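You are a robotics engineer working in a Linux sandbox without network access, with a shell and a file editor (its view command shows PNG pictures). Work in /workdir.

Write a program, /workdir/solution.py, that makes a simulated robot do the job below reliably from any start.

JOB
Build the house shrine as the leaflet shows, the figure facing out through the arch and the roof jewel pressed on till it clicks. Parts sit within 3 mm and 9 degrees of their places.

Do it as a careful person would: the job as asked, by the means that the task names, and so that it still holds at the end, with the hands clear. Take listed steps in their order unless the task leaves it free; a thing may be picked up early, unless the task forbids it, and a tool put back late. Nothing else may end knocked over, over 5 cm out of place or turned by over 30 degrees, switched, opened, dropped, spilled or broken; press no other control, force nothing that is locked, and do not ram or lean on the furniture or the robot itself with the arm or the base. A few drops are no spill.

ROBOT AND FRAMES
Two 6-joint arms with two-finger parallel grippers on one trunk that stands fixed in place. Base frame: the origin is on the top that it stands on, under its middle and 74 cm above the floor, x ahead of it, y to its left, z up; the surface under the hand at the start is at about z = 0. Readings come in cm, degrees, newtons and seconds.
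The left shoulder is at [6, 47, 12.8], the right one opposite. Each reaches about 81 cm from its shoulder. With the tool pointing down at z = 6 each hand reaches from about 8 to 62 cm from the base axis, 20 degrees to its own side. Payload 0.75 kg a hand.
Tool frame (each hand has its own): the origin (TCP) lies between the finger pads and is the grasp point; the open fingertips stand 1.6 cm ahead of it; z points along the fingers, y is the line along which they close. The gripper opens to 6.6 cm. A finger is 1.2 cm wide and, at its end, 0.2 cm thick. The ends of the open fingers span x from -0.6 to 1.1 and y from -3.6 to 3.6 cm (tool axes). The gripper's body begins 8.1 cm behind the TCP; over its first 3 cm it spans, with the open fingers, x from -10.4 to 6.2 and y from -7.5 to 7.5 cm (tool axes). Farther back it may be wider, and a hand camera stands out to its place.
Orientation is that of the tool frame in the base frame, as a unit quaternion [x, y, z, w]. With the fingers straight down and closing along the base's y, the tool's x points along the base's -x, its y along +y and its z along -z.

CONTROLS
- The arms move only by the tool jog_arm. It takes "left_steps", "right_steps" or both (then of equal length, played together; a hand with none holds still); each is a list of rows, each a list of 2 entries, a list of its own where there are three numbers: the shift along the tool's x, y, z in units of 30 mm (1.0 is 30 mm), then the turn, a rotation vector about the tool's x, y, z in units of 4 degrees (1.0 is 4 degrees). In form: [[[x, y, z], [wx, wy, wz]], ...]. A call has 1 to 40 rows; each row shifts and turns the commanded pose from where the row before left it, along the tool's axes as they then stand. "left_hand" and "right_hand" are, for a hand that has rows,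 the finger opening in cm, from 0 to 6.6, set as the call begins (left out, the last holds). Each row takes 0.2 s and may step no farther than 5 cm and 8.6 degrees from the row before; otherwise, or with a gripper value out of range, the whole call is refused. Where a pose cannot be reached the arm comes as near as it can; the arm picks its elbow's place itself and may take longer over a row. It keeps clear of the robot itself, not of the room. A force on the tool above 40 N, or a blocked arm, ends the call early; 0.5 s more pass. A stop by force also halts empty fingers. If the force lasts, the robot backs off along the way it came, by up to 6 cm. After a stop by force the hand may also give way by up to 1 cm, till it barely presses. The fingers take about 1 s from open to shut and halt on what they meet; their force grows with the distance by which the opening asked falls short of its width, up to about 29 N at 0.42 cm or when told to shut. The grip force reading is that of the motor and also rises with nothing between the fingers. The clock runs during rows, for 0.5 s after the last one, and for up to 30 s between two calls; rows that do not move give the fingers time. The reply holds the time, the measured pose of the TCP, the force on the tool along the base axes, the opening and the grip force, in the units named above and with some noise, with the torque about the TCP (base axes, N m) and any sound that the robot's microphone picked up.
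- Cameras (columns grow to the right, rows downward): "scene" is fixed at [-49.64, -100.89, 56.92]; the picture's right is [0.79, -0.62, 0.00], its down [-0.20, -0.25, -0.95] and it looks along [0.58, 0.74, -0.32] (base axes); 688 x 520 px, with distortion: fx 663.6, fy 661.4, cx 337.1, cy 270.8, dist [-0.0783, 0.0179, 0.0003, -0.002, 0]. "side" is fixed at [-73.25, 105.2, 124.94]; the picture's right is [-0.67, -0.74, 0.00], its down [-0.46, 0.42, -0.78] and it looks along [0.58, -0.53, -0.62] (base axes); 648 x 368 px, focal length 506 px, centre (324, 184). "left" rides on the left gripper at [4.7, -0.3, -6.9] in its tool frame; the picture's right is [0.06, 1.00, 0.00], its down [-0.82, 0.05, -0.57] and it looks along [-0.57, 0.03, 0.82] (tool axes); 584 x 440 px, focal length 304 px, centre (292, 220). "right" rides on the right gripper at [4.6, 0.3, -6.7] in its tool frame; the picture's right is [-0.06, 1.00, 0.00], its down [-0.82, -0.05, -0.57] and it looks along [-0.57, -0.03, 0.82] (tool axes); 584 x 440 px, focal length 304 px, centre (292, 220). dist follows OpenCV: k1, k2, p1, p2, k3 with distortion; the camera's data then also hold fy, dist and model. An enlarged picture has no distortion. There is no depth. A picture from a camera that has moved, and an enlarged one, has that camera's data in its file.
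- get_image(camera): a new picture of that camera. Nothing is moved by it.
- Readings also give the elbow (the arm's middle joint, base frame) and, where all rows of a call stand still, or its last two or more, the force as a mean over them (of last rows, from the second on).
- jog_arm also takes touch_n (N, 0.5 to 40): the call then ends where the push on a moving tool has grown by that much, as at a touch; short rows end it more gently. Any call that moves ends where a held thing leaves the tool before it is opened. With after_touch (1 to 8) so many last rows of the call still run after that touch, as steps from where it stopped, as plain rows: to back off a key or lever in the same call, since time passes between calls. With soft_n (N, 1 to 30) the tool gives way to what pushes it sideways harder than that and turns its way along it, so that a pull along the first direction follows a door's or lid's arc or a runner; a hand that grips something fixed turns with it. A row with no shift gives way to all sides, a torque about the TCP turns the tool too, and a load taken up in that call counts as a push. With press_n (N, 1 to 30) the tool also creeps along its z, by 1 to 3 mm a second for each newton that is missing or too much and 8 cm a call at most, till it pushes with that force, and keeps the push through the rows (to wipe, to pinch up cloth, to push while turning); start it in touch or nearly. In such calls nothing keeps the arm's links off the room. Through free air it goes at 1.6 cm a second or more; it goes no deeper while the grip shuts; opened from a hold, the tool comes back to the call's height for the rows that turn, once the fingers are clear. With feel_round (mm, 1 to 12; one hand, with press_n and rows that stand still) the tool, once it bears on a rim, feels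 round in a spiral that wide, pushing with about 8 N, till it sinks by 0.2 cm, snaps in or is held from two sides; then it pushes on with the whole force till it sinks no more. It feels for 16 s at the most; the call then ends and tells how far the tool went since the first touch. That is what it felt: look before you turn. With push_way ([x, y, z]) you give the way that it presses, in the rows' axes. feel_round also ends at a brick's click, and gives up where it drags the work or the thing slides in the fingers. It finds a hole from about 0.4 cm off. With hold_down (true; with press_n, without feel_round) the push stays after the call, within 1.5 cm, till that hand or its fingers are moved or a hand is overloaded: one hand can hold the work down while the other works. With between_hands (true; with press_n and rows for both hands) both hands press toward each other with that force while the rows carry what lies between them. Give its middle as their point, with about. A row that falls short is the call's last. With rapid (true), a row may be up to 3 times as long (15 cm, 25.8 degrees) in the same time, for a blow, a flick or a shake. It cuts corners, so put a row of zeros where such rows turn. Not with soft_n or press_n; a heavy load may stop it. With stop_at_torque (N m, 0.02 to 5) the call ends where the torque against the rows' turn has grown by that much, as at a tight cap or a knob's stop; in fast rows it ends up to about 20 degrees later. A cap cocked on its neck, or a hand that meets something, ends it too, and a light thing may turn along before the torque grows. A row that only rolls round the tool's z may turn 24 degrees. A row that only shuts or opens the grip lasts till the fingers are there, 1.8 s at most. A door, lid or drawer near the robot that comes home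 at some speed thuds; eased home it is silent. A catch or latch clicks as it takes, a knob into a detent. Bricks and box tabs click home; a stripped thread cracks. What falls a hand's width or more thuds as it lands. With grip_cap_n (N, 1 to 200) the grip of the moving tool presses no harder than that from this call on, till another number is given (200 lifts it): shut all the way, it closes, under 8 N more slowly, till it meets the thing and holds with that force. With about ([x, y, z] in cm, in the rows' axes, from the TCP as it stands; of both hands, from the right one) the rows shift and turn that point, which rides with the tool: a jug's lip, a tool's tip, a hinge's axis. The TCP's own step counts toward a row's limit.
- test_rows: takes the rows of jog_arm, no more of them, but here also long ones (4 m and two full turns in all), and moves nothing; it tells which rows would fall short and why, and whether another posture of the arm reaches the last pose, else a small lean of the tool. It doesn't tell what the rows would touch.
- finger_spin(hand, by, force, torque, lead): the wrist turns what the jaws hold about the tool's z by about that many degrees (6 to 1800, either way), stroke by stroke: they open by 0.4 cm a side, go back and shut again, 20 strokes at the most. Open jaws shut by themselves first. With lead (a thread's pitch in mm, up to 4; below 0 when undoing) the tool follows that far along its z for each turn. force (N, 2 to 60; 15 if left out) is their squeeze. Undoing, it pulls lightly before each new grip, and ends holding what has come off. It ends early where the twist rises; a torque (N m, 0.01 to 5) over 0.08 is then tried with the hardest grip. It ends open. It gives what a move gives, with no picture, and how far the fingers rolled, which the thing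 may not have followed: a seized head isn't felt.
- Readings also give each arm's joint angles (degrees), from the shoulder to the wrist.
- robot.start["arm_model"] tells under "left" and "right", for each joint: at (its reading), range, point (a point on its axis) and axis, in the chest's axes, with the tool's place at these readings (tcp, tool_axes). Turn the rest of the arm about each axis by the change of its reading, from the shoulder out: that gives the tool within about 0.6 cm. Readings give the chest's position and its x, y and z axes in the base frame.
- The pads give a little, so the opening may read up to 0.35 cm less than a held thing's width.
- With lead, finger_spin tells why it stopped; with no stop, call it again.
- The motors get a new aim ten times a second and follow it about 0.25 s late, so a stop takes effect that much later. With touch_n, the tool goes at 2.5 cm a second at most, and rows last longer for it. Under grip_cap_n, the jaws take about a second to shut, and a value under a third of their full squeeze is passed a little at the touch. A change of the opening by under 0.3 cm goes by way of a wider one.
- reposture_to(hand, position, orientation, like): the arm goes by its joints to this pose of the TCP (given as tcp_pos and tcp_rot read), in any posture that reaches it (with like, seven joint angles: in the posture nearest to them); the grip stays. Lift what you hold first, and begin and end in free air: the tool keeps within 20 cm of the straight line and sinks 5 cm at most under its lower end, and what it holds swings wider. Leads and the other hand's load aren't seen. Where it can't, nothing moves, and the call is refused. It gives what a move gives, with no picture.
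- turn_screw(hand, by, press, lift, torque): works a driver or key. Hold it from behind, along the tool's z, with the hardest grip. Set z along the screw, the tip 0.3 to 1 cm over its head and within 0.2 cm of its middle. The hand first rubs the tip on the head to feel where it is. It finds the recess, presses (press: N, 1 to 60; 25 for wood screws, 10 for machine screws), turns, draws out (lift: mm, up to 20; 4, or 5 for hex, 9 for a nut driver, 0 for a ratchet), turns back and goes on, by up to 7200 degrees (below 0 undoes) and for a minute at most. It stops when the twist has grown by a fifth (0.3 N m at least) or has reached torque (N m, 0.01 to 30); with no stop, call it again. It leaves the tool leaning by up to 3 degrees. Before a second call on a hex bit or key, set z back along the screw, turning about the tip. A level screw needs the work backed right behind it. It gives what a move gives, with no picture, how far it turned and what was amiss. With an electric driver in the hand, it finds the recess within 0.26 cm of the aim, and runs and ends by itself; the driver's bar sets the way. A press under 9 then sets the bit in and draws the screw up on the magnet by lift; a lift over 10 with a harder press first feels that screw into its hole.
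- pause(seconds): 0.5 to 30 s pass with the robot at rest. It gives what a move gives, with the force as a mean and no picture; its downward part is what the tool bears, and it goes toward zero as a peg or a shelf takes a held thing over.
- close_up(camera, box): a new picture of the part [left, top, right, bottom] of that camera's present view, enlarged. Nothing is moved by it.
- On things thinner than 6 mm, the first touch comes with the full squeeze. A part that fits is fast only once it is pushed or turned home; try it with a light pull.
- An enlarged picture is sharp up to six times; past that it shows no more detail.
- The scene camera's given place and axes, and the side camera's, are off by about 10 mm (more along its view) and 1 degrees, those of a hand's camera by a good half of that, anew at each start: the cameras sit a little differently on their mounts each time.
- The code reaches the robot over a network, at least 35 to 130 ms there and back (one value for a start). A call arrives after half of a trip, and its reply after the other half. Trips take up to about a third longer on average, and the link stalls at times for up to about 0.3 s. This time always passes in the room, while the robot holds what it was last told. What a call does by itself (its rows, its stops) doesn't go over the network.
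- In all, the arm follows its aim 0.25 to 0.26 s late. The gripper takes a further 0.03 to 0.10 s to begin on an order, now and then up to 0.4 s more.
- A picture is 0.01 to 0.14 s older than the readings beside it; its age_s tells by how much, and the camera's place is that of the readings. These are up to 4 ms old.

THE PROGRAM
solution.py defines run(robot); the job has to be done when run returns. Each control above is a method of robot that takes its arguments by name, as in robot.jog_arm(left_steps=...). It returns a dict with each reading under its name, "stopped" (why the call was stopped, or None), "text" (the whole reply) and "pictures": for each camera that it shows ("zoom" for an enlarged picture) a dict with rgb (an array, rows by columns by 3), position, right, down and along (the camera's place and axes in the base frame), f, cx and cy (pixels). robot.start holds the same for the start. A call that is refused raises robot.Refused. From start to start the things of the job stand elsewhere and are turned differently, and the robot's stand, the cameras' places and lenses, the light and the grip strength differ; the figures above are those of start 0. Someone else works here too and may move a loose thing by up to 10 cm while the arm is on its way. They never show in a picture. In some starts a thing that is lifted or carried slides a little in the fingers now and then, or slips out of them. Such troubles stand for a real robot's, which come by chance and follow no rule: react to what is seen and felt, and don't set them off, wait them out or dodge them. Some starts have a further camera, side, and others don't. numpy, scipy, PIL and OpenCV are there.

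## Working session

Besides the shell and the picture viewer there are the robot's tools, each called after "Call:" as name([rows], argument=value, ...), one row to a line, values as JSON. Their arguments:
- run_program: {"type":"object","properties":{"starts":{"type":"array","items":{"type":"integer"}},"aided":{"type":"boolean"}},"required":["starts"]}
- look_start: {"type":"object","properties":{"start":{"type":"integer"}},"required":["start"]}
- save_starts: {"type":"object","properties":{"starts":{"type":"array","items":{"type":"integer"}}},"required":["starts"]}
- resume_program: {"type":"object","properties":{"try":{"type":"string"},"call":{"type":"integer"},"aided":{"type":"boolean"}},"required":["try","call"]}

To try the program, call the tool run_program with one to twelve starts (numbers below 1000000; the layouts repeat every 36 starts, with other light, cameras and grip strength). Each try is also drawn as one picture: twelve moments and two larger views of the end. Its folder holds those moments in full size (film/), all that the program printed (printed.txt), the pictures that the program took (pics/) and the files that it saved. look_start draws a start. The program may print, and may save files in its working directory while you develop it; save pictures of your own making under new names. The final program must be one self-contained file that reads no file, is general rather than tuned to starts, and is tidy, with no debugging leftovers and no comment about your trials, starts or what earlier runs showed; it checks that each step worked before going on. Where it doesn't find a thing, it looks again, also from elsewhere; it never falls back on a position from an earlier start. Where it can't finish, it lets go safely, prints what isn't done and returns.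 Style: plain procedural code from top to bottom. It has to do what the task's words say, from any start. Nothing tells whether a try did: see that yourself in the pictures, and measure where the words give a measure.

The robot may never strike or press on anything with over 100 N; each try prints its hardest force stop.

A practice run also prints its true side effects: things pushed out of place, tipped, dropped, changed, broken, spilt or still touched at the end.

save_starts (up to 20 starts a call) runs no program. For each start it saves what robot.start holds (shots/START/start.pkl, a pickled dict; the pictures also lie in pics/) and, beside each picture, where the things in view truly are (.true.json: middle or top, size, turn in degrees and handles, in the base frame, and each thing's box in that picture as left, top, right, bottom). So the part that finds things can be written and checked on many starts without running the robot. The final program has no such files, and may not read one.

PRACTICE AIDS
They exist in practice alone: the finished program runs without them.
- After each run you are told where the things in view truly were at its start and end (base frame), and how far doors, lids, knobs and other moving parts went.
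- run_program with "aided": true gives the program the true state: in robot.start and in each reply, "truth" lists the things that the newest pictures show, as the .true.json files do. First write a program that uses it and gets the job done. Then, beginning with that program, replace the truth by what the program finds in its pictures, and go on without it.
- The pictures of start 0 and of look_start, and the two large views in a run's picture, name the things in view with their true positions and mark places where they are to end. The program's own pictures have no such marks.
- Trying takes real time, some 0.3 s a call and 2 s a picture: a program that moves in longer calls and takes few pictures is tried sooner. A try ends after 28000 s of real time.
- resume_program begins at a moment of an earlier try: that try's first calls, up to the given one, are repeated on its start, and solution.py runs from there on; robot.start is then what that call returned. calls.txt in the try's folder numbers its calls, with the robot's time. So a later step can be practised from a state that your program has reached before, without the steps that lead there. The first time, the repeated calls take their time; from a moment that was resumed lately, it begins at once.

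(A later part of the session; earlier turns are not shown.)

```bash
cd /workdir && cat src/f_plan.py src/g_find.py
```

```text
# ---------------------------------------------------------------- keeping clear of things

THINGS = {}
ROOM = dict(floor=15.0, wall=52.0)
DICE = np.random.default_rng(1)
FINGER_BALLS = [(x, y, z, r) for xs, y, z, r in (
    ((-0.1, 0.65), 0.13, 1.47, 0.13), ((-0.25, 0.27, 0.75), 0.33, 0.7, 0.26), ((-0.45, 0.75), 0.58, -0.3, 0.42), ((-0.7, 0.8), 0.85, -1.5, 0.6),
    ((-1, 1), 1.25, -3, 0.85), ((-1.5, 1.4), 1.5, -4.7, 1.15), ((-1.3, 1.3), 2.0, -6.8, 1.5)) for x in xs]
BODY_BALLS = [(0, y, -10, 2.3) for y in (-5.6, -2.8, 0, 2.8, 5.6)] + [
    (4.9, 0, -7.8, 1.8), (3.5, 0, -10.5, 2.5), (-4, 0, -12, 2.8), (-7.8, 0, -12.5, 3.4), (0, 0, -13.5, 3.8), (0, 0, -17, 3.4), (0, 0, -20.5, 3.6)]
FIXED_BALLS = np.array([(-max(z - 10, 0) * 0.4, 0, z, 5.5 if z < 13 else 3.5) for z in range(3, 70, 5)]
                       + [(*SHOULDER[h][:2], z, r) for h in SIDE for z, r in ((-4, 12), (5, 7.5))])
BULK = np.array([(0, 0, 0, 1.5)] + BODY_BALLS)


def kind_of(name):
    return name.split()[0]


def block_corners(kind):
    return np.array([(i * a, j * b, z) for a, b, z0, z1, _ in BLOCKS[kind] for i, j in CORNERS for z in (z0, z1)])


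def frame_points(kind):
    """Points along the edges of a kind's rough solids."""
    points = []
    for a, b, z0, z1, r in BLOCKS[kind]:
        grid = np.stack(np.meshgrid(*[np.linspace(-1, 1, 2 + int(n / 0.7)) for n in (a, b, (z1 - z0) / 2)]), -1).reshape(-1, 3)
        grid = grid[np.sum(np.abs(grid) == 1, axis=1) > 1]
        across = unit(grid[:, :2]) if r else grid[:, :2]
        points.append(np.c_[across * (a, b), z0 + (grid[:, 2] + 1) * (z1 - z0) / 2])
    return np.concatenate(points)


FRAMES = {kind: frame_points(kind) for kind in BLOCKS}


def hand_balls(gap, held=None):
    """Balls (x, y, z, radius) round the gripper and what it holds, in the tool frame."""
    balls = np.array([(x, s * (gap / 2 + y), z, r) for x, y, z, r in FINGER_BALLS for s in (-1, 1)] + BODY_BALLS)
    if held:
        points = apply(held[1], FRAMES[kind_of(held[0])])
        balls = np.r_[balls, np.c_[points, np.zeros(len(points))]]
    return balls


def arm_balls(h, q, hand):
    """The balls of the hand and of the links, in the base frame."""
    T, _, points = chain(h, q)
    share = np.linspace(0, 1, 7)[:, None]
    upper, fore = points[1] + share * (points[2] - points[1]), points[2] + share[1:-1] * (points[3] - points[2])
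    return np.c_[apply(T, hand[:, :3]), hand[:, 3]], np.r_[np.c_[upper, np.full(7, 4.8)], np.c_[fore, (4.2, 4, 3.4, 3.2, 3.2)]]


def obstacles(h, skip=(), things=None, partner=True):
    """What an arm has to avoid: rounded boxes, and balls."""
    frames, sizes = [pose((0, 0, 50))], [(0, 0, 0, 0)]
    for name, T in (THINGS if things is None else things).items():
        if name not in skip:
            for a, b, z0, z1, r in BLOCKS[kind_of(name)]:
                frames.append(inv(T @ pose((0, 0, (z0 + z1) / 2))))
                sizes.append((a, b, (z1 - z0) / 2, r))
    balls = [FIXED_BALLS]
    if partner:
        mate = ARM[other(h)]
        balls += arm_balls(other(h), mate['q'], hand_balls(mate['gap'], mate['held']))
    return dict(frames=np.array(frames), sizes=np.array(sizes), balls=np.concatenate(balls))


def box_distance(points, space):
    """The distance of each point from the nearest rounded box."""
    local = np.abs(points @ space['frames'][:, :3, :3].transpose(0, 2, 1) + space['frames'][:, None, :3, 3])
    sizes = space['sizes'][:, None]
    side = local[..., :2] - sizes[..., :2] + sizes[..., 3:]
    side = np.linalg.norm(np.maximum(side, 0), axis=2) + np.minimum(side.max(2), 0) - sizes[..., 3]
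    up = local[..., 2] - sizes[..., 2]
    return (np.hypot(np.maximum(side, 0), np.maximum(up, 0)) + np.minimum(np.maximum(side, up), 0)).min(0)


def ball_distance(a, b):
    return (cdist(a[:, :3], b[:, :3]) - a[:, 3:] - b[:, 3]).min()


def body_room(tools):
    """How far the gripper at tool poses stays from the trunk, and from the zones round the arms' feet that the robot keeps out of."""
    x, y, z = np.moveaxis(tools[..., :3, :3] @ BULK[:, :3].T + tools[..., :3, 3:], -2, 0)
    trunk = np.hypot(0.93 * (x + 0.4 * np.maximum(z - 10, 0)), y) - np.interp(z, (10, 18), (5.5, 3.5))
    foot = np.sqrt((x - 6) ** 2 + (np.abs(y) - 47) ** 2 + z ** 2) - 13.7
    return (trunk - BULK[:, 3]).min(-1), (foot - BULK[:, 3]).min(-1)


def clearance(h, q, hand, space):
    """The room left round an arm, and the room to the arms' feet and to what may stand on the table unseen (cm)."""
    front, links = arm_balls(h, q, hand)
    balls = np.r_[front, links[7:]]
    height = balls[:, 2] - balls[:, 3]
    room = min(np.min(box_distance(balls[:, :3], space) - balls[:, 3]), ball_distance(balls, space['balls']),
               ball_distance(front, links[:9]), np.min(ROOM['wall'] - balls[:, 0] - balls[:, 3]), height[balls[:, 3] > 1].min())
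    unseen = np.maximum(ROOM['floor'], np.minimum(np.abs(balls[:, 1]) - 48, 15))
    return np.array([room, min(np.min(height - unseen), body_room(forward(h, q))[1] + 1)])


def home(h):
    return inverse(h, pose((22, 33 * SIDE[h], 28), aim(-35 * SIDE[h])))


def route(h, goal, margin):
    """Legs of joint angles that take an arm to the goal with room to spare, or None."""
    arm, space = ARM[h], obstacles(h)
    space['balls'][len(FIXED_BALLS):, 3] += max(2 * margin - 4, 0)
    hand, nodes = hand_balls(arm['gap'], arm['held']), [arm['q'], goal]
    ends = [clearance(h, q, hand, space) - 0.2 for q in nodes]

    def roomy(q):
        need = np.min([room + np.abs(q - end).max() * np.array([0.08, 0.2]) for room, end in zip(ends, nodes)], axis=0)
        return np.all(clearance(h, q, hand, space) > np.minimum(need, margin))

    def free(i, j):
        count = 2 + int(np.sum(np.abs(nodes[i] - nodes[j]) * (1, 1, 0.8, 0.5, 0.5, 0.2)) / 2.2)
        return all(roomy(q) for q in DICE.permutation(np.linspace(nodes[i], nodes[j], count + 1)[1:-1]))

    known = {}
    for extra in (0, 40, 120, 240, 400):
        for n in range(extra):
            if n % 5 == 4:
                q = home(h) + DICE.normal(0, 15, 6)
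            elif n % 3:
                share = np.clip(DICE.uniform(-0.3, 1.3), 0, 1)
                q = nodes[0] + share * (goal - nodes[0]) + DICE.normal((0, -8, -3, 0, 0, 0), (12, 12, 14, 15, 18, 15)) * (0.7 + extra / 200)
            else:
                q = inverse(h, moved(forward(h, nodes[n % 2]), DICE.normal((0, 0, 1), 0.55) * DICE.uniform(2, 14)))
            q = np.clip(q, LOWEST + arm['offset'], HIGHEST + arm['offset'])
            if roomy(q):
                nodes.append(q)
        scaled = np.array(nodes) * (1, 1, 0.8, 0.6, 0.6, 0.5)
        cost = cdist(scaled, scaled) + 12
        for (i, j), fine in known.items():
            cost[i, j] = cost[j, i] = cost[i, j] if fine else 0
        for _ in range(150):
            total, before = dijkstra(cost, indices=0, return_predecessors=True)
            if np.isinf(total[1]):
                break
            way = [1]
            while way[0]:
                way.insert(0, before[way[0]])
            for i, j in zip(way, way[1:]):
                if (i, j) not in known:
                    known[i, j] = known[j, i] = free(i, j)
                if not known[i, j]:
                    cost[i, j] = cost[j, i] = 0
                    break
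            else:
                return [[nodes[i]] for i in way[1:]]
    return None


def go(h, goal, rest=2, margins=(2.0, 3.5, 1.2)):
    """Take an arm round all obstacles to the goal. Tells whether it has got there."""
    for margin in margins:
        legs = route(h, goal, margin)
        if legs and permitted(h, legs) and follow(h, legs, rest, 0.8 if ARM[h]['held'] else 1.0):
            return True
    return False


def park(h):
    if np.abs(home(h) - ARM[h]['q']).max() > 5:
        go(h, home(h), 0)


def hidden_share(eye, points, space, more_balls):
    """How many of the points a box or a ball hides from the eye."""
    frames, sizes = space['frames'], space['sizes']
    half = sizes[:, None, :3] - sizes[:, None, 3:] * (0.15, 0.15, 0)
    start = points @ frames[:, :3, :3].transpose(0, 2, 1) + frames[:, None, :3, 3]
    way = (eye - points) @ frames[:, :3, :3].transpose(0, 2, 1) + 1e-9
    near, far = (-np.sign(way) * half - start) / way, (np.sign(way) * half - start) / way
    hidden = ((near.max(2) < far.min(2)) & (near.max(2) > 0.01) & (near.max(2) < 1)).any(0)
    balls, way = np.r_[space['balls'], more_balls], eye - points
    arms = balls[:, None, :3] - points
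    t = np.clip(np.sum(arms * way, axis=2) / np.sum(way * way, axis=1), 0, 1)
    return np.mean(hidden | (np.linalg.norm(arms - t[..., None] * way, axis=2) < balls[:, 3:]).any(0))


def vantages(h, points, far=(24, 38), rise=(25, 65), skip=(), unlike=(), spare=None):
    """Joint angles from which the hand's camera sees the points, the best first; unlike holds eyes to differ from."""
    arm, space, sight = ARM[h], obstacles(h), obstacles(h, skip)
    hand, centre, found = hand_balls(arm['gap'], arm['held']), np.mean(points, axis=0), []
    if spare is not None:
        space['balls'] = np.r_[space['balls'], spare]
    for _ in range(2500):
        back = turn_z(DICE.uniform(-np.pi, np.pi)) @ turn_y(-np.radians(DICE.uniform(*rise)))
        R = back @ turn_y(-np.pi / 2) @ turn_z(DICE.uniform(-np.pi, np.pi)) @ turn_z(np.pi / 2) @ turn_y(DICE.uniform(0, 0.4)) @ turn_z(-np.pi / 2)
        eye = centre + back[:, 0] * DICE.uniform(*far)
        T = pose(eye, R) @ inv(arm['mount'])
        q = inverse(h, T)
        if slack(h, q) < 2 or abs(q[3]) > 100 or q[0] > 110 or clearance(h, q, hand, space).min() < 2.5:
            continue
        uv = project(camera(h, q), points)
        outside = np.mean(np.any((uv < 10) | (uv > arm['lens']['size'] - 10), axis=1))
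        hidden = hidden_share(eye, points, sight, np.c_[apply(T, hand[:28, :3]), hand[:28, 3] * 1.3])
        if hidden + outside > 0.7:
            continue
        alike = max([0] + [(unit(eye - centre) @ unit(e - centre)) ** 2 for e in unlike])
        found.append((5 * (hidden + outside) + 3 * alike + np.abs(q - arm['q']).max() / 100, len(found), q))
        if len(found) == 120:
            break
    return [q for cost, _, q in sorted(found)]


def face(h, points, **wishes):
    """Move a hand to where its camera sees the points, if it can."""
    return any(go(h, q, 3, [2.0]) for q in vantages(h, points, **wishes)[:5])


# ---------------------------------------------------------------- finding things

CELL = 0.5
GRID_X, GRID_Y, GRID_Z = np.arange(-12, 80, CELL), np.arange(-68, 76, CELL), np.arange(CELL / 2, 15, CELL)
GROUND = np.stack(np.meshgrid(GRID_X, GRID_Y, [0.5], indexing='ij'), -1)[:, :, 0]
LEANING = pose(R=rot('y', 29))
# The turns at which each kind is sought.
TURNS = dict(base=range(0, 360, 10), leaflet=range(-12, 13, 3), rack=range(0, 360, 6), holder=range(0, 180, 6),
             roof=range(0, 90, 10), ceiling=range(0, 90, 10))
# The turns that look much alike from afar, and are told apart from near.
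SPINS = dict(base=(0, 180), rack=(0, 180), holder=(0, 180), figure=range(0, 360, 20), lotus=range(0, 90, 12), roof=range(0, 90, 10))
SEEN = set()
LARGE = ['leaflet', 'rack', 'holder', 'roof', 'ceiling']
SMALL = ['figure', 'candlestick 1', 'candlestick 2', 'bowl', 'lotus', 'lid', 'jewel']


def known(but=()):
    return [(SHAPES[kind_of(name)], T) for name, T in THINGS.items() if name not in but]


def usable(view, scene=()):
    """Where the picture shows neither the fingers nor the other arm nor the scene's things."""
    mask = np.ones(view['img'].shape[:2], np.float32)
    for model, T in view['hand'] + list(scene):
        for piece in model:
            points = apply(T, piece['points'])
            if np.max((points - view['T'][:3, 3]) @ view['T'][:3, 2]) > 3:
                hull = cv2.convexHull(np.clip(project(view, points), -2e4, 2e4).astype(np.int32))
                cv2.fillConvexPoly(mask, hull, 0)
                cv2.polylines(mask, [hull], True, 0, 7)
    balls = np.concatenate(arm_balls(other(view['arm']), view['partner'], hand_balls(WIDE)) + (FIXED_BALLS,))
    depth = (balls[:, :3] - view['T'][:3, 3]) @ view['T'][:3, 2]
    for ball, far in zip(balls, depth):
        if far > ball[3] + 3:
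            cv2.circle(mask, [int(v) for v in project(view, ball[:3])], int(ball[3] * view['f'] / far) + 2, 0, -1)
    return mask


def volume(views, scene=(), heights=GRID_Z):
    """For each cell over the table the mean of the tints that the views show there, and how well the table is seen."""
    total = np.zeros((len(heights), len(GRID_X), len(GRID_Y), 4), np.float32)
    seen = np.zeros(total.shape[:3], np.float32)
    for view in views:
        mask, R = usable(view, scene), view['T'][:3, :3]
        image = tints(view, 1.0) * mask[..., None]
        lens = np.array([[view['f'], 0, view['c'][0] - 0.5], [0, view['f'], view['c'][1] - 0.5], [0, 0, 1]]) @ R.T
        depth = np.float32((GROUND - view['T'][:3, 3]) @ R[:, 2])
        for k, z in enumerate(heights):
            warp = lens @ np.c_[(0, CELL, 0), (CELL, 0, 0), (GRID_X[0], GRID_Y[0], z) - view['T'][:3, 3]]
            far = depth + np.float32((z - 0.5) * R[2, 2])
            weight = (far > 5) * (45 / np.maximum(far, 45)) ** 3
            how = dict(dsize=depth.shape[::-1], flags=cv2.INTER_LINEAR | cv2.WARP_INVERSE_MAP)
            total[k] += cv2.warpPerspective(image, warp, **how) * weight[..., None]
            seen[k] += cv2.warpPerspective(mask, warp, **how) * weight
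    return np.moveaxis(total / (seen[..., None] + 0.3), 3, 0).copy(), seen[0]


def whole(name, but=()):
    """The model of a thing together with all that stands in it."""
    return SHAPES[kind_of(name)] + joined((SHAPES[kind_of(part)], T) for part, T in STORED.get(name, {}).items() if part not in but)


def probes(name):
    """Points on a thing's surface and points beside it, each with a tint and a weight."""
    if name == 'leaflet':
        inner = apply(LEANING, list(product([0], range(-20, 21, 4), (0.5, 1.5))) + list(product([0], (-20.3, 20.3), range(1, 12))))
        outer = np.r_[list(product((-1, -2), range(-20, 21, 4), [0])), apply(LEANING, list(product([0], (-22.3, 22.3), range(1, 12))))]
        return np.r_[inner, outer], np.full(88, 3), np.repeat((1, -1), 44) / 44
    model, found = whole(name), []
    corners = np.concatenate([piece['points'] for piece in model])
    centre, size = (corners.min(0) + corners.max(0)) / 2, norm(np.ptp(corners, axis=0))
    pixels = np.random.default_rng(0).uniform(-0.5, 0.5, (500, 2)) * size
    for azimuth in range(20, 360, 45):
        back = rot('z', azimuth) @ rot('y', -40)
        view = dict(T=pose(centre + back[:, 0] * 200, back @ rot('y', -90)), f=200.0, c=np.zeros(2))
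        depth, owner, stuff, normal = cast(view, pixels, [(model, np.eye(4))])
        points = view['T'][:3, 3] + rays(view, pixels) * depth[:, None]
        found.append(np.c_[points, normal, KINDS[stuff]][owner == 0])
    found = np.concatenate(found)
    points, tint, weights = [], [], []
    for t in range(3):
        alike = found[(found[:, 6] == t) & (found[:, 2] < GRID_Z[-1])]
        sides = alike[np.abs(alike[:, 5]) < 0.9]
        for part, depth, sign in ((alike, -0.2, 1), (sides, 1.1, -0.8)):
            part = part[::1 + len(part) // 70]
            points.append(part[:, :3] + depth * (part[:, 3:6] if sign > 0 else unit(part[:, 3:6] * (1, 1, 0))))
            tint += [t] * len(part)
            weights += [sign * np.sqrt(len(alike) / len(found)) / max(len(part), 1)] * len(part)
    return np.concatenate(points), tint, weights


def peaks(cells, name, allowed=True):
    """The likeliest upright place of a thing in a volume, with its score."""
    points, tint, weights = probes(name)
    pad = 48
    cells = np.pad(cells, ((0, 0), (0, 0), (pad, pad), (pad, pad)))
    best, best_yaw = np.full(GROUND.shape[:2], -1, np.float32), np.zeros(GROUND.shape[:2])
    for yaw in TURNS.get(name, [0]):
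        at = np.round(points @ rot('z', yaw).T / CELL + (pad, pad, -0.5)).astype(int)
        score = np.zeros_like(best)
        for (i, j, k), t, weight in zip(np.clip(at, 0, (2 * pad, 2 * pad, len(GRID_Z) - 1)), tint, weights):
            score += np.float32(weight) * cells[t, k, i:i + len(GRID_X), j:j + len(GRID_Y)]
        best_yaw[score > best] = yaw
        best = np.maximum(best, score)
    i, j = np.unravel_index(np.where(allowed, best, -1).argmax(), best.shape)
    return float(best[i, j]), flat(GRID_X[i], GRID_Y[j], 0, best_yaw[i, j])


def free_ground(but=()):
    """The cells of the table within reach that nothing known stands on."""
    cells, space = GROUND.reshape(-1, 3), obstacles('left', but, partner=False)
    near = np.min([np.linalg.norm(cells - SHOULDER[h], axis=1) for h in SIDE], axis=0)
    free = (box_distance(cells, space) > 1) & (near < 70) & (near > 16) & (np.hypot(cells[:, 0], cells[:, 1]) > 8)
    if 'leaflet' in THINGS:
        local = apply(inv(THINGS['leaflet']), cells)
        free &= ((local[:, 0] < 0) | (np.abs(local[:, 1]) > 21)) & (cells[:, 0] < ROOM['wall'])
    return (free & (cells[:, 0] > 2) & (np.abs(cells[:, 1]) < 56)).reshape(GROUND.shape[:2])


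def put(name, T):
    """Note where a thing is, with all that stands in it."""
    THINGS[name] = T
    for part, inside in STORED.get(name, {}).items():
        THINGS[part] = T @ inside


def forget(name):
    for part in [name] + list(STORED.get(name, {})):
        THINGS.pop(part, None)


def bounds(name, T, margin=0.0):
    """The corners of a box round a thing and all that stands in it."""
    points = np.concatenate([block_corners(kind_of(name))] + [
        apply(inside, block_corners(kind_of(part))) for part, inside in STORED.get(name, {}).items()])
    low, high = points.min(0) - (margin, margin, 0), np.minimum(points.max(0), 25 if name != 'leaflet' else (25, 25, 12)) + margin
    return apply(T, list(product(*zip(low, high))))


def watch(points, zoom=True, **wishes):
    """A picture of the points by whichever free hand gets a view of them, or None."""
    hands = sorted((h for h in SIDE if not ARM[h]['held']), key=lambda h: norm(np.mean(points, axis=0) - SHOULDER[h]))
    for h, make_way in product(hands, (False, True)):
        if make_way and not ARM[other(h)]['held']:
            park(other(h))
        if face(h, points, **wishes):
            return look(h, points if zoom else None)
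    return None


def cover(views, times, interest):
    """Add views till the table has been seen so many times wherever it is of interest."""
    interest = interest * free_ground()
    for _ in range(8):
        need = interest * np.clip(1 - volume(views, known(), [1.0])[1] / times, 0, 1)
        need = need * cv2.GaussianBlur(need, (0, 0), 5 / CELL)
        if need.max() < 0.2:
            break
        target = GROUND[np.unravel_index(need.argmax(), need.shape)]
        near = np.linalg.norm(GROUND - target, axis=2) < 12
        points = GROUND[near & (need > 0.2 * need.max())]
        eyes = [v['T'][:3, 3] for v in views[-3:]]
        view = watch(points[::1 + len(points) // 30], False, far=(30, 44), rise=(45, 85), unlike=eyes)
        views += [view] if view else []
        interest = np.where(near, interest * 0.8, interest)


def examine(name, T):
    """Look from near at what may be the thing. Gives the pictures, and its pose if it is."""
    kind, views, points, family = kind_of(name), [], bounds(name, T, 1.0), [name] + list(STORED.get(name, {}))
    size = norm(np.ptp(points, axis=0))
    for _ in range(2):
        fresh = []
        for rise in ((50, 75), (30, 55), (30, 70))[:3 if kind == 'figure' else 2]:
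            eyes = [v['T'][:3, 3] for v in views + fresh]
            view = watch(points, far=(18 + 0.5 * size, 30 + 0.6 * size), rise=rise, skip=family, unlike=eyes)
            fresh += [view] if view else []
        if not fresh:
            break
        views += fresh
        found = recognise(fresh, whole(name), T, spread((0.6, 0.6, 0.1), (0.3, 0.3, 3)), SPINS.get(kind, [0]), known(family))
        if found['share'] > 0.55 and (found['share'] + found['suits'] > 0.88 or name == 'leaflet'):
            return views, found['T']
        if found['share'] < 0.3:
            break
        T = found['T'] if name == 'leaflet' else level(found['T'])
    return views, None


def seek(names, views, near=None):
    """Find things on the table, round a place if one is given; their likeliest places are examined from near."""
    interest = np.ones(GROUND.shape[:2]) if near is None else np.exp(-(np.linalg.norm(GROUND - near, axis=2) / 20) ** 4)
    refused = []
    for attempt in range(9):
        missing = [name for name in names if name not in THINGS]
        if not missing:
            break
        ROOM['floor'] = min(max(bounds(name, np.eye(4))[:, 2].max() for name in missing + [n for n in SMALL if n not in SEEN]), 25)
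        cover(views, 2 + min(attempt, 4), interest if attempt < 3 else np.ones_like(interest))
        cells, _ = volume(views, known())
        for name in missing:
            allowed = free_ground() & (interest > 0.3 * (attempt < 3))
            for kind, place, when in refused:
                if kind == kind_of(name) and attempt - when < 6:
                    allowed &= np.linalg.norm(GROUND - place, axis=2) > 2 + 0.5 * when
            score, T = peaks(cells, name, allowed)
            if score > 0.12:
                closer, found = examine(name, T @ LEANING if name == 'leaflet' else T)
                views += closer
                if found is None:
                    refused.append((kind_of(name), T[:3, 3], attempt))
                else:
                    put(name, found)
                    SEEN.add(name)
                    if name == 'leaflet':
                        ROOM['wall'] = found[0, 3] + 17
    ROOM['floor'] = 2.0
    missing = [name for name in names if name not in THINGS]
    if missing:
        raise Trouble('not found: ' + ', '.join(missing))
```

```bash
cd /workdir && cat src/h_learn.py src/i_grip.py
```

```text
# ---------------------------------------------------------------- calibrating the arms on the base

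def fit_mount(h, view):
    """Find how the camera sits on the gripper from where it sees the fingers."""
    arm = ARM[h]
    model = [solid(apply(inv(arm['mount']), piece['points']), 'black', False) for piece in fingers(arm['gap'], False)]
    views = [dict(v, T=np.eye(4), img=v['img'][:int(0.6 * len(v['img']))], layers={}, hand=[]) for v in view]
    found = body(model, np.eye(4), spread((0.4, 0.4, 0.8), 0.5))
    search(views, found)
    fit(views, [found])
    if found['share'] > 0.5:
        arm['mount'] = arm['mount'] @ inv(found['T'])


def refreshed(view):
    """The view as the present calibration places it."""
    h = view['arm']
    tool = forward(h, view['read'] + ARM[h]['offset'])
    return dict(view, T=tool @ ARM[h]['mount'], hand=[(view['hand'][0][0], tool)], white=ARM[h]['white'])


def calibrate(views, mounts):
    """Adjust joint offsets, mounts and the base's place till all sightings of the base agree."""
    sigma = np.r_[np.tile(np.r_[1.5, 1.5, 1.5, 4, 4, 4, [0.08] * 3, [0.005] * 3, [0.12] * 3], 2), 50, 50, 5]
    for _ in range(6):
        x = np.concatenate([np.r_[ARM[h]['offset'], between(mounts[h], ARM[h]['mount']), SHOULDER[h] - NOMINAL[h]] for h in SIDE] + [np.zeros(3)])
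        H, g = np.diag(sigma ** -2.0), -x / sigma ** 2
        for view in views:
            if 'sighting' in view:
                h = view['arm']
                tool, axes, points = chain(h, view['read'] + ARM[h]['offset'])
                eye = tool @ ARM[h]['mount']
                seen, R = eye @ view['sighting'], tool[:3, :3]
                J, first = np.zeros((6, 33)), 15 * (h == 'right')
                J[:, first:first + 6] = np.radians(np.vstack([np.cross(axes, seen[:3, 3] - points).T, axes.T]))
                J[:3, first + 6:first + 15] = np.c_[R, np.cross(R.T, seen[:3, 3] - eye[:3, 3]).T, np.eye(3)]
                J[3:, first + 9:first + 12] = R
                J[[0, 1, 5], [30, 31, 32]] = -1
                miss, W = between(seen, THINGS['base']), np.linalg.inv(spread((0.06, 0.06, 0.08), (0.25, 0.25, 0.12)))
                W = W / (1 + np.sqrt(miss @ W @ miss) / 5)
                H, g = H + J.T @ W @ J, g + J.T @ W @ miss
        step = np.linalg.solve(H, g)
        for h, part in zip(SIDE, (step[:15], step[15:30])):
            ARM[h]['offset'] = ARM[h]['offset'] + part[:6]
            ARM[h]['command'] = ARM[h]['command'] + part[:6]
            ARM[h]['mount'] = nudge(ARM[h]['mount'], part[6:12])
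            SHOULDER[h] += part[12:]
        THINGS['base'] = nudge(THINGS['base'], np.r_[step[30:32], 0, 0, 0, step[32]])
    take_in(LINK['reply'])


def sight_base(view, guesses, doubt):
    """Note in the view where it shows the base, as seen from the camera."""
    found = max((locate([view], SHAPES['base'], guess, doubt) for guess in guesses), key=lambda b: b['share'])
    T = found['T']
    shown = np.mean(np.all(np.abs(project(view, apply(T, block_corners('base'))) / view['img'].shape[1::-1] - 0.5) < 0.5, axis=1))
    if found['share'] > 0.72 and shown > 0.7:
        view['sighting'] = inv(view['T']) @ T
        return T
    return None


def first_sight(view):
    """Search a single view for the base."""
    _, T = peaks(volume([view])[0], 'base')
    return sight_base(view, [T @ flat(0, 0, 0, yaw) for yaw in (0, 180)], spread(1.3, 4.0))


def around(x, y, z=0.0, size=8.0):
    return np.array([(x + i * size, y + j * size, z) for i, j in CORNERS])


def learn_arms():
    """Find the base, and calibrate both arms and cameras on it. Gives the views taken."""
    views, mounts = [], {h: ARM[h]['mount'] for h in SIDE}
    park('right')
    for h in SIDE:
        own, eyes = [], []
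        for attempt in range(14):
            sighted = sum('sighting' in v for v in own)
            if sighted == 7:
                break
            points = apply(THINGS['base'], block_corners('base')) if 'base' in THINGS else around(28, 2, 0, 12)
            face(h, points, far=(30, 44), rise=(32, 80), unlike=eyes, skip=['base'])
            own.append(look(h))
            eyes.append(own[-1]['T'][:3, 3])
            ARM[h]['white'] = np.median([whiteness(v['img']) for v in own], axis=0).astype(np.float32)
            if attempt == 1:
                fit_mount(h, own)
                mounts[h] = ARM[h]['mount']
            own[-1] = refreshed(own[-1])
            T = sight_base(own[-1], [THINGS['base']], spread(1.3, 2.5)) if sighted > 1 else first_sight(own[-1])
            if T is not None:
                THINGS.setdefault('base', flat(T[0, 3], T[1, 3], 0, yaw_of(T)))
                calibrate(views + own, mounts)
        if sum('sighting' in v for v in own) < 4:
            raise Trouble('the %s camera does not find the base' % h)
        views += own
        park(h)
    return [refreshed(v) for v in views]


# ---------------------------------------------------------------- choosing grips and places

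RECESS = 0.6
# Where each part belongs on the base, in the leaflet's order.
SEATS = {
    'halo': flat(0, 5.7, DECK - 1), 'lotus': flat(0, PEG, DECK), 'figure': flat(0, PEG, DECK + 1.7),
    **{'post %d' % (n + 1): flat(4.5 * i, 3 + 4.5 * j, DECK - 1) for n, (i, j) in enumerate(CORNERS)},
    'plain': flat(0, 7.5, DECK), 'lattice 1': flat(-4.5, 3, DECK, 90), 'lattice 2': flat(4.5, 3, DECK, 90), 'arch': flat(0, -1.5, DECK),
    'bowl': flat(0, -6.9, DECK - RECESS), 'candlestick 1': flat(-5, -6.9, DECK - RECESS), 'candlestick 2': flat(5, -6.9, DECK - RECESS),
    'lid': flat(0, -6.9, DECK - RECESS + 2.18), 'ceiling': flat(0, 3, DECK + 12), 'roof': flat(0, 3, DECK + 13), 'jewel': flat(0, 3, DECK + 18.12)}
ROUND, QUARTERS, HALVES = range(0, 360, 15), range(0, 360, 90), (0, 180)
TILTS = np.array([0, 12, 24, 36, -18])
Grip = namedtuple('Grip', 'tip width opening yaws turns depth')
# Height of the fingertips on the part, its width there, the opening beforehand, the directions of the grip,
# the turns of the part that make no difference, and how deep the part goes into its seat.
GRIPS = dict(
    base=Grip(2.45, 0.94, 2.8, QUARTERS, [0], 0.0), halo=Grip(8.2, 0.5, 2.2, [0], HALVES, 1.0),
    lotus=Grip(0.5, 4.35, 6.2, range(0, 90, 15), QUARTERS, 0.9), figure=Grip(3.7, 2.9, 5.2, ROUND, [0], 0.9),
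    post=Grip(11.0, 1.8, 3.6, [0], QUARTERS, 1.0), plain=Grip(10.0, 0.5, 1.9, [0], HALVES, 12.0),
    lattice=Grip(8.6, 0.5, 2.2, [0], HALVES, 12.0), arch=Grip(10.4, 0.5, 2.2, [0], HALVES, 12.0),
    bowl=Grip(1.5, 4.0, 6.0, [0], ROUND, RECESS), candlestick=Grip(4.7, 0.98, 3.0, [0], ROUND, RECESS),
    lid=Grip(1.75, 1.24, 3.2, [0], ROUND, 0.62), ceiling=Grip(1.15, 3.0, 5.0, [0], QUARTERS, 1.0),
    roof=Grip(3.9, 3.36, 5.4, [0], QUARTERS, 1.4), jewel=Grip(0.85, 2.25, 4.2, [0], ROUND, 0.9),
    prod=Grip(11.8, 0.0, 0.1, [0], ROUND, 0.0))
PINCH = np.array([0.27, 0.0, 1.6])
LIFT = 4.5
SHIFT_COST = 2.5
TIGHTEST = -0.15


def holds(kind):
    """The tool's poses in the frame of a part: one row for each grip, one column for each equivalent turn."""
    grip, rows = GRIPS[kind], []
    for yaw, tilt in product(grip.yaws, TILTS):
        R = aim(yaw, tilt)
        T = pose((0, PEG * (kind == 'base'), grip.tip + 0.5 * abs(R[2, 0]) + 0.4 * abs(R[2, 2])) - R @ (PINCH - (0, 0, 0.4)), R)
        rows.append([flat(0, 0, 0, turn) @ T for turn in grip.turns])
    return np.array(rows)


HOLDS = {kind: holds(kind) for kind in GRIPS}


def strain(h, tools, rise):
    """How awkward tool poses and the way up from them are for an arm; infinite where it cannot take them."""
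    low, high, (trunk, foot) = inverse(h, tools), inverse(h, raised(tools, rise)), body_room(tools)
    cost = ((np.maximum(62 - high[..., 2], 0) / 24) ** 2 + (np.maximum(35 - low[..., 4], 0) / 15) ** 2 + (low[..., 3] / 90) ** 2
            + (np.maximum(np.abs(low[..., 5]) - 150, 0) / 20) ** 2 + np.maximum(np.abs(low - high).max(-1) / rise - 4, 0) / 3
            + np.maximum(2 - trunk, 0) + 2 * np.maximum(1 - foot, 0))
    return np.where((np.minimum(slack(h, low), slack(h, high)) > 1) & (np.abs(low[..., 3]) < 110) & (trunk > 0), cost, np.inf)


def crowding(tools, rise, gap, space):
    """How little room the hand has at tool poses and on the way up from them; infinite where it has none."""
    balls, room = hand_balls(gap), np.inf
    for height in np.linspace(0, rise, 2 + int(rise / 3)):
        points = np.moveaxis(raised(tools, height)[..., :3, :] @ np.c_[balls[:, :3], np.ones(len(balls))].T, -1, -2)
        free = box_distance(points.reshape(-1, 3), space).reshape(points.shape[:-1])
        free = np.minimum(free, np.where(balls[:, 3] > 1, points[..., 2] - 0.5, 9)) - balls[:, 3]
        room = np.minimum(room, np.min(free - 0.6 * (balls[:, 3] > 1), axis=-1))
    return np.where(room > TIGHTEST, 0.5 / np.clip(room, 0.15, 2.0) + 20 * np.maximum(0.15 - room, 0), np.inf)


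def seat_rise(name):
    return GRIPS[kind_of(name)].depth + 3.0


def room_costs(name, T, rise, things):
    """The cost of each grip and turn for the tilt that it needs and for the room that it has among the things."""
    kind = kind_of(name)
    near = {n: P for n, P in things.items() if n != name and (n == 'leaflet' or norm(P[:2, 3] - T[:2, 3]) < 32)}
    tilts = np.tile(TILTS, len(GRIPS[kind].yaws))[:, None]
    return crowding(T @ HOLDS[kind], rise, GRIPS[kind].opening, obstacles('left', things=near, partner=False)) + (tilts / 70) ** 2


def costs(name, T, rise, things):
    """The cost of having a part in hand at a pose, for each arm, grip and turn."""
    return np.array([strain(h, T @ HOLDS[kind_of(name)], rise) for h in SIDE]) + room_costs(name, T, rise, things)


def fits_arm(h, name, tool, rise, things):
    """Whether the whole arm has room at a tool pose and above it."""
    hand, space = hand_balls(GRIPS[kind_of(name)].opening), obstacles(h, [name], things, partner=False)
    return all(clearance(h, inverse(h, raised(tool, z)), hand, space)[0] > TIGHTEST for z in (0, rise))


def choose_grip(name, target, rise, things, failed=()):
    """The cost, the arm and the hold that best suit both picking a part up and putting it at the target, unlike tool poses that failed."""
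    hold, hands = HOLDS[kind_of(name)], list(SIDE)
    pick, place = costs(name, things[name], LIFT, things), costs(name, target, rise, things)
    pick[[ARM[h]['held'] is not None for h in hands]] = np.inf
    for tool in failed:
        pick += 4 * (np.sum((things[name] @ hold * tool)[..., :3, :3], axis=(-2, -1)) > 1 + 2 * np.cos(np.radians(20)))
    for _ in range(60):
        total = pick + place.min(2, keepdims=True)
        arm, grip, first = np.unravel_index(total.argmin(), total.shape)
        last = place[arm, grip].argmin()
        if np.isinf(total.min()):
            break
        if not fits_arm(hands[arm], name, target @ hold[grip, last], rise, things):
            place[arm, grip, last] = np.inf
        elif not fits_arm(hands[arm], name, things[name] @ hold[grip, first], LIFT, things):
            pick[arm, grip, first] = np.inf
        else:
            return total.min(), hands[arm], hold[grip, first]
    return np.inf, None, None


def foreseen(site, name):
    """The things as they will stand when it is a part's turn."""
    earlier = list(SEATS)[:list(SEATS).index(name)]
    return {**THINGS, 'base': site, **{part: site @ SEATS[part] for part in earlier}}


def covered(poses, name):
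    """Points spread over the ground that a thing covers at each of some poses."""
    a, b = BLOCKS[kind_of(name)][0][:2]
    points = np.array(list(product(np.linspace(-a, a, 2 + int(a)), np.linspace(-b, b, 2 + int(b)), [0.5], [1])))
    return (poses[..., :3, :] @ points.T).swapaxes(-1, -2)


def gaps(points, names):
    """How far each of an array of points stays from the named things."""
    space = obstacles('left', things={n: THINGS[n] for n in names}, partner=False)
    return box_distance(points.reshape(-1, 3), space).reshape(points.shape[:-1])


def way(A, B):
    """Poses on the straight way from one to another."""
    step = between(A, B)
    return np.array([nudge(A, step * share) for share in np.linspace(0, 1, 2 + int(norm(step[:3]) / 2 + norm(step[3:]) * 6))])


def resting_place(name, site):
    """A free place on the table, off the base's way to its site, where a part can be put down and taken to its seat from, or None."""
    kind, here, seat, later = kind_of(name), THINGS[name], site @ SEATS[name], foreseen(site, name)
    spots = GROUND[::6, ::6][free_ground([name])[::6, ::6]]
    swept = covered(way(THINGS['base'], site), 'base').reshape(-1, 3)
    room = np.minimum(gaps(spots, set(THINGS) - {name}), cdist(spots, swept).min(1) - 1) - BLOCKS[kind][0][0]
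    keep = (room > 2.5) & (spots[:, 0] > 12) & (np.abs(spots[:, 1]) < 40)
    turns = range(0, 360 // len(GRIPS[kind].turns), 45)
    places = np.array([flat(x, y, 0, yaw) for x, y, _ in spots[keep] for yaw in turns])
    there = np.array([strain(h, places[:, None, None] @ HOLDS[kind], LIFT) for h in SIDE]).min(3)
    total = 8 / np.minimum(np.repeat(room[keep], len(turns)), 8) + np.linalg.norm(places[:, :2, 3] - here[:2, 3], axis=1) / 50
    for T, rise, things in ((here, LIFT, THINGS), (seat, seat_rise(name), later)):
        total = total + (there + costs(name, T, rise, things).min(2)[:, None]).min((0, 2))
    for T in places[np.argsort(total)[:30]]:
        if choose_grip(name, T, LIFT, THINGS)[1] and choose_grip(name, seat, seat_rise(name), {**later, name: T})[1]:
            return T
    return None


def site_cost(site, blockers):
    """The cost of building at a site, and all small parts that have to be put elsewhere first."""
    total, blockers = 0.0, list(blockers)
    for name, seat in SEATS.items():
        things = {n: T for n, T in foreseen(site, name).items() if n == name or n not in blockers or T is not THINGS[n]}
        cost = np.inf if name in blockers else choose_grip(name, site @ seat, seat_rise(name), things)[0]
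        if name in SMALL and cost > 3.5:
            aside = choose_grip(name, site @ seat, seat_rise(name), {**things, name: raised(site @ seat, 0.5)})[0]
            if name in blockers or aside + SHIFT_COST < cost:
                cost, blockers = aside + SHIFT_COST, blockers + [name] * (name not in blockers)
        total += min(cost, 40)
    return total, blockers


def building_site():
    """The place for the base from which the arms best reach all seats, and the small parts that are in the way there."""
    here, fixed = THINGS['base'], set(THINGS) - set(SMALL) - {'base'}
    sites = np.array([here] + [flat(x, y, 0, yaw_of(here) + turn) for x, y, turn in product(range(16, 42, 2), range(-13, 11, 2), range(-24, 25, 12))])
    points = covered(sites, 'base')
    room = np.minimum(gaps(points, fixed), np.linalg.norm(points, axis=2) - 7).min(1)
    sites, room = (a[(room > 1.2) | (np.arange(len(room)) == 0)] for a in (sites, room))
    effort = 6 / np.clip(room, 1, 6) + [norm(between(here, T) * (1, 1, 1, 12, 12, 12)) / 12 + 1.5 * (n > 0) for n, T in enumerate(sites)]
    total = effort.copy()
    for name, seat in SEATS.items():
        things = foreseen(np.eye(4), name)
        built = {n: T for n, T in things.items() if T is not THINGS[n]}
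        pick = costs(name, THINGS[name], LIFT, {n: T for n, T in things.items() if n not in built}).min(2)
        if name in SMALL:
            pick = np.minimum(pick, min(pick.min(), 9) + SHIFT_COST)
        place = np.array([strain(h, (sites @ seat)[:, None, None] @ HOLDS[kind_of(name)], seat_rise(name)) for h in SIDE])
        place = place + room_costs(name, seat, seat_rise(name), built)
        total += np.minimum((place.min(3) + pick[:, None]).min((0, 2)), 40)
    options, checked = [], []
    for n in np.argsort(total)[:200]:
        swept = covered(way(here, sites[n]), 'base')
        if n == 0 or gaps(swept, fixed).min() > min(1.0, room[0] - 0.3):
            blockers = [name for name in SMALL if n and gaps(swept, [name]).min() < 1.2]
            options.append((total[n] + SHIFT_COST * len(blockers), n, blockers))
    for _, n, blockers in sorted(options):
        if len(checked) > 5 and min(checked)[0] < 45 or len(checked) > 20:
            break
        if all(norm(between(sites[n], sites[m]) * (1, 1, 1, 12, 12, 12)) > 3 for _, m, _ in checked):
            if n == 0 or choose_grip('base', sites[n], LIFT, {k: T for k, T in THINGS.items() if k not in blockers})[1]:
                cost, blockers = site_cost(sites[n], blockers)
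                checked.append((cost + effort[n], n, blockers))
    _, n, blockers = min(checked, default=(0, 0, []))
    return sites[n], blockers
```

```bash
cd /workdir && cat src/j_handle.py
```

```text
# ---------------------------------------------------------------- fine moves, picking up and putting down

SWING = np.array([0.8, 0.0, 1.2, 0.8, 1.0, 0.8])  # degrees that take up each joint's slack
DRAG = np.array([0.18, 0.0, 0.4, 0.17, 0.25, 0.15])
STIFFNESS = np.radians([43, 265, 227, 10, 37, 10])  # N m to a degree
STROKE = 1.2
LOST = {}


def pinned(h, goal, point, shoulder):
    """Joint angles with the given shoulder angle that put a point of the tool where the goal pose has it."""
    q, weights = inverse(h, goal), np.array([50, 50, 50, 0.7, 0.7, 2.0])
    q[1] = shoulder
    for _ in range(4):
        tool, axes, points = chain(h, q)
        miss = np.r_[apply(goal, point) - apply(tool, point), np.degrees(between(tool, goal)[3:])]
        J = np.vstack([np.radians(np.cross(axes, apply(tool, point) - points).T), axes.T]) * (1, 0, 1, 1, 1, 1)
        q = q + np.linalg.lstsq(J * weights[:, None], miss * weights, rcond=None)[0]
    return q


def poise(h, goal, point, height):
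    """Bring the shoulder, the joint with most friction, to its angle at the goal while the tool stays at a height over that.
    It keeps still during the fine moves that follow, which steer the given point of the tool."""
    arm, wanted = ARM[h], inverse(h, goal)[1]
    for _ in range(5):
        off = wanted - arm['q'][1]
        if abs(off) < 0.4:
            break
        command = led(h, [pinned(h, raised(goal, height), point, wanted)])[0]
        command[1] = wanted + np.sign(off) * max(np.sign(off) * (arm['command'] - arm['q'])[1], 0.6)
        play(h, np.linspace(arm['command'], command, 3)[1:], 1)
    low, high = (pinned(h, raised(goal, z), point, arm['q'][1]) for z in (0, STROKE))
    back = np.where(high >= low, 1, -1)
    arm['stance'] = dict(point=point, shoulder=arm['q'][1], preload=back * np.maximum(SWING - np.abs(high - low), 0), bias=-back * DRAG, strokes=0)


def height_over(h, goal):
    point = ARM[h]['stance']['point']
    return apply(ARM[h]['tool'], point)[2] - apply(goal, point)[2]


def sink(h, goal, heights, gain=0.0, preloads=0.0, swing=0.0):
    """Move finely through heights over the goal, the shoulder turning by swing. With a gain, the bias of the commands learns
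    from where the move ends. Tells the height reached."""
    arm, stance, turns = ARM[h], ARM[h]['stance'], np.linspace(0, swing, len(heights) + 1)[1:]
    rows = np.array([pinned(h, raised(goal, z), stance['point'], arm['q'][1] + turn) for z, turn in zip(heights, turns)])
    rows += stance['bias'] + np.outer(preloads, stance['preload'])
    rows[:, 1] = stance['shoulder'] + turns
    play(h, rows)
    stance['shoulder'] += swing
    stance['bias'] += gain * (arm['command'] - arm['q'] - stance['bias'])
    return height_over(h, goal)


def stroke(h, goal, height, further=()):
    """Come down to a height over the goal with each joint's slack taken up the same way; learn from it, or go on through further heights."""
    stance, heights = ARM[h]['stance'], np.r_[height + STROKE * np.array([1, 0.6, 0.24, 0]), further]
    stance['strokes'] += 1
    return sink(h, goal, heights, 0 if further else max(1 / stance['strokes'], 0.3), [1, 0.6] + [0] * (len(heights) - 2))


def bear_down(h, goal, end, step=0.4):
    """Lower the tool to a height over the goal, never aiming far below where it is. Tells the height at which it has stopped."""
    height, stalls = height_over(h, goal), 0
    while height > end + 0.1 and stalls < 2 and not LINK['clicked']:
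        before, height = height, sink(h, goal, np.linspace(height, max(height - step, end - 0.1) - 0.15 * stalls, 4)[1:])
        stalls = stalls + 1 + (LINK['reply'][h + '_ft_force'][2] > 14) if before - height < 0.1 else 0
    return height


def glide(h, goal, end):
    """Lower the tool a long way, with the shoulder too, to about a height over the goal. Tells the height at which it has stopped."""
    height, stalls = height_over(h, goal), 0
    while height > end + 0.4 and stalls < 2:
        heights = np.linspace(height, max(height - 1.3, end), 5)[1:]
        swing = inverse(h, raised(goal, heights[-1]))[1] - ARM[h]['q'][1]
        before, height = height, sink(h, goal, heights, 0.5 * (stalls == 0), swing=swing / (1 + stalls))
        stalls = stalls + 1 if before - height < 0.15 else 0
    return height


def press(h, force):
    """Push straight down with about so many newtons."""
    arm, stance = ARM[h], ARM[h]['stance']
    tool, axes, points = chain(h, arm['q'])
    torques = -force * np.cross(axes, apply(tool, stance['point']) - points)[:, 2] / 100
    lead = np.where(SWING > 0, stance['bias'], BAND)
    play(h, np.linspace(arm['command'], arm['q'] + lead + torques / STIFFNESS, 4)[1:])


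def lift_hand(h, height, pace=0.4):
    """Go straight up, as far as the arm reaches."""
    path = straight(h, ARM[h]['tool'], raised(ARM[h]['tool'], height))
    path = [q for q in path if q[2] > LOWEST[2] - 6]
    if path:
        follow(h, [path], 1, pace)


def owner_of(name):
    return next((owner for owner, parts in STORED.items() if name in parts), name)


def beside(T, but=()):
    """The models and poses of the known things round a place."""
    return known([name for name, P in THINGS.items() if name in but or norm(P[:2, 3] - T[:2, 3]) > 24])


def sight(h, name):
    """Look at a thing from the hand that hovers over it, and note its exact place. Tells whether it is there."""
    owner = owner_of(name)
    family, T = [owner] + list(STORED.get(owner, {})), THINGS[owner]
    view = look(h, bounds(owner, T, 1.5))
    found = locate([view], whole(owner), T, spread((0.4, 0.4, 0.08), (0.3, 0.3, 1.0 if owner in STORED else 2.5)), beside(T, family))
    there = found['share'] > 0.35 and found['share'] + found['suits'] > 0.8
    if there:
        put(owner, found['T'])
    return there


def find_again(name):
    """Search for a thing that is not where it was."""
    owner = owner_of(name)
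    before = THINGS[owner]
    forget(owner)
    try:
        seek([owner], [], before[:3, 3])
    finally:
        put(owner, THINGS.get(owner, before))


def hover(h, tool, opening):
    """Bring an open hand over a tool pose, the other arm making way. Tells whether it has got there."""
    park(other(h))
    set_gap(h, opening, 3)
    return go(h, inverse(h, raised(tool, LIFT)), 3)


def lower_hand(h, goal):
    """Come down on a tool pose from hovering. Tells whether nothing was in the way."""
    poise(h, goal, PINCH, 2.8)
    sink(h, goal, (2.6, 2.1, 1.7), 1.0)
    sink(h, goal, (1.3, 0.9, 0.6), 0.6)
    return bear_down(h, goal, 0.0, 0.6) < 0.35


def close_on(h, name, hold):
    """Lower the hand that hovers over a thing and shut it. Tells whether it holds the thing; if not, the hand is drawn up again."""
    arm, grip, goal = ARM[h], GRIPS[kind_of(name)], THINGS[name] @ hold
    if lower_hand(h, goal):
        off = apply(inv(arm['tool']) @ goal, PINCH) - PINCH
        set_gap(h, 0, 5)
        if abs(arm['gap'] - grip.width + 0.1) < 0.25 + 0.08 * grip.width:
            STORED.get(owner_of(name), {}).pop(name, None)
            arm.update(held=(name, pose(off * (1, 0, 1)) @ inv(hold)), pinch=arm['gap'], skew=np.eye(4), origin=THINGS.pop(name))
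            return True
        set_gap(h, grip.opening, 5)
    lift_hand(h, LIFT)
    return False


def grasp(name, target, rise):
    """Close a hand on a thing, with a grip that also suits its target. Gives the hand."""
    failed = []
    for attempt in range(5):
        _, h, hold = choose_grip(name, target, rise, THINGS, failed)
        if h is None:
            raise Trouble('no grip on the %s is within reach' % name)
        tool = THINGS[name] @ hold
        if not hover(h, tool, GRIPS[kind_of(name)].opening):
            failed.append(tool)
            continue
        if sight(h, name):
            if close_on(h, name, hold):
                return h
            failed.append(tool)
        find_again(name)
    raise Trouble('the %s could not be grasped' % name)


def held_pose(h):
    return ARM[h]['skew'] @ ARM[h]['tool'] @ ARM[h]['held'][1]


def carry(h, target, rise, shift):
    """Take the held part to its target plus a shift, at the handiest of its equivalent turns. Gives the target at that turn."""
    name, inside = ARM[h]['held']
    grip, ARM[h]['skew'] = GRIPS[kind_of(name)], np.eye(4)
    park(other(h))
    targets = np.array([target @ flat(0, 0, 0, turn) for turn in grip.turns])
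    tools = targets @ inv(inside)
    cost = strain(h, tools, rise) + crowding(tools, rise, grip.opening, obstacles(h, partner=False))
    for n in np.argsort(cost)[:np.isfinite(cost).sum()]:
        if fits_arm(h, name, tools[n], rise, THINGS) and go(h, inverse(h, moved(tools[n], shift))):
            return targets[n]
    raise Trouble('the place of the %s is out of reach' % name)


def release(h):
    """Take the strain off the held part, let go of it and draw the hand up."""
    arm = ARM[h]
    name, THINGS[arm['held'][0]] = arm['held'][0], held_pose(h)
    play(h, [arm['q'] + np.clip(arm['command'] - arm['q'], -BAND, BAND)], 1)
    arm['held'] = None
    set_gap(h, GRIPS[kind_of(name)].opening, 5)
    lift_hand(h, LIFT)


def put_down(h, place):
    """Stand the held part at a place on the table, or back where it came from."""
    name, inside = ARM[h]['held']
    place = carry(h, place, LIFT, (0, 0, 2.5))
    goal = place @ inv(inside)
    poise(h, goal, inside[:3, 3], 2.3)
    sink(h, goal, (2.0, 1.5, 1.0), 1.0)
    bear_down(h, goal, -0.3)
    release(h)
    THINGS[name] = pose((*THINGS[name][:2, 3], place[2, 3]), place[:3, :3])


def shift_aside(name, site):
    """Put a small part at a handier place on the table, if there is one. Tells whether it has been moved."""
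    place = resting_place(name, site)
    if place is None:
        return False
    h = grasp(name, place, LIFT)
    lift_hand(h, LIFT)
    put_down(h, place)
    if not sight(h, name):
        find_again(name)
    return True


def look_after_base():
    """Note where the base stands now, with all that is on it."""
    found = examine('base', THINGS['base'])[1]
    if found is None:
        find_again('base')
    put('base', level(THINGS['base'] if found is None else found))


def slide_base(site):
    """Draw the base over the table by its peg."""
    h = grasp('base', site, LIFT)
    inside = ARM[h]['held'][1]
    start = held_pose(h)
    follow(h, [inverse(h, way(start, flat(*site[:2, 3], start[2, 3], yaw_of(site)))[1:] @ inv(inside))], 2, 0.25)
    release(h)
    put('base', flat(*THINGS['base'][:2, 3], 0, yaw_of(site)))
    look_after_base()


def holder():
    return next((h for h in SIDE if ARM[h]['held']), None)


def draw_up(h):
    """Lift the held part clear of what it may stand in; note it as lost if it has left the fingers."""
    arm, name = ARM[h], ARM[h]['held'][0]
    over = between(THINGS['base'] @ SEATS[name], held_pose(h))
    if arm['gap'] < 0.9 * arm['pinch'] - 0.15:
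        LOST[name], arm['held'] = arm['tool'][:3, 3] * (1, 1, 0), None
    lift_hand(h, max(seat_rise(name) - over[2], 1.0) if norm(over[:2]) < 3 else LIFT)


def put_back(h):
    """Return what a hand still holds to where it was taken from."""
    if ARM[h]['held'] and ARM[h]['held'][0] == 'base':
        release(h)
    if ARM[h]['held']:
        draw_up(h)
    if ARM[h]['held']:
        put_down(h, ARM[h]['origin'])


def find_lost():
    for name in list(LOST):
        seek([name], [], LOST[name])
        del LOST[name]


def prepare_site():
    """Bring the base to where both arms can build on it."""
    for attempt in range(5):
        try:
            if attempt:
                for h in SIDE:
                    put_back(h)
                look_after_base()
                find_lost()
            site, blockers = building_site()
            if all(shift_aside(name, site) for name in blockers) and norm(between(THINGS['base'], site)) > 0.01:
                slide_base(site)
            if norm(between(THINGS['base'], site) * (1, 1, 1, 0, 0, 12)) < 1.5:
                return
        except Trouble as trouble:
            print(trouble)
```

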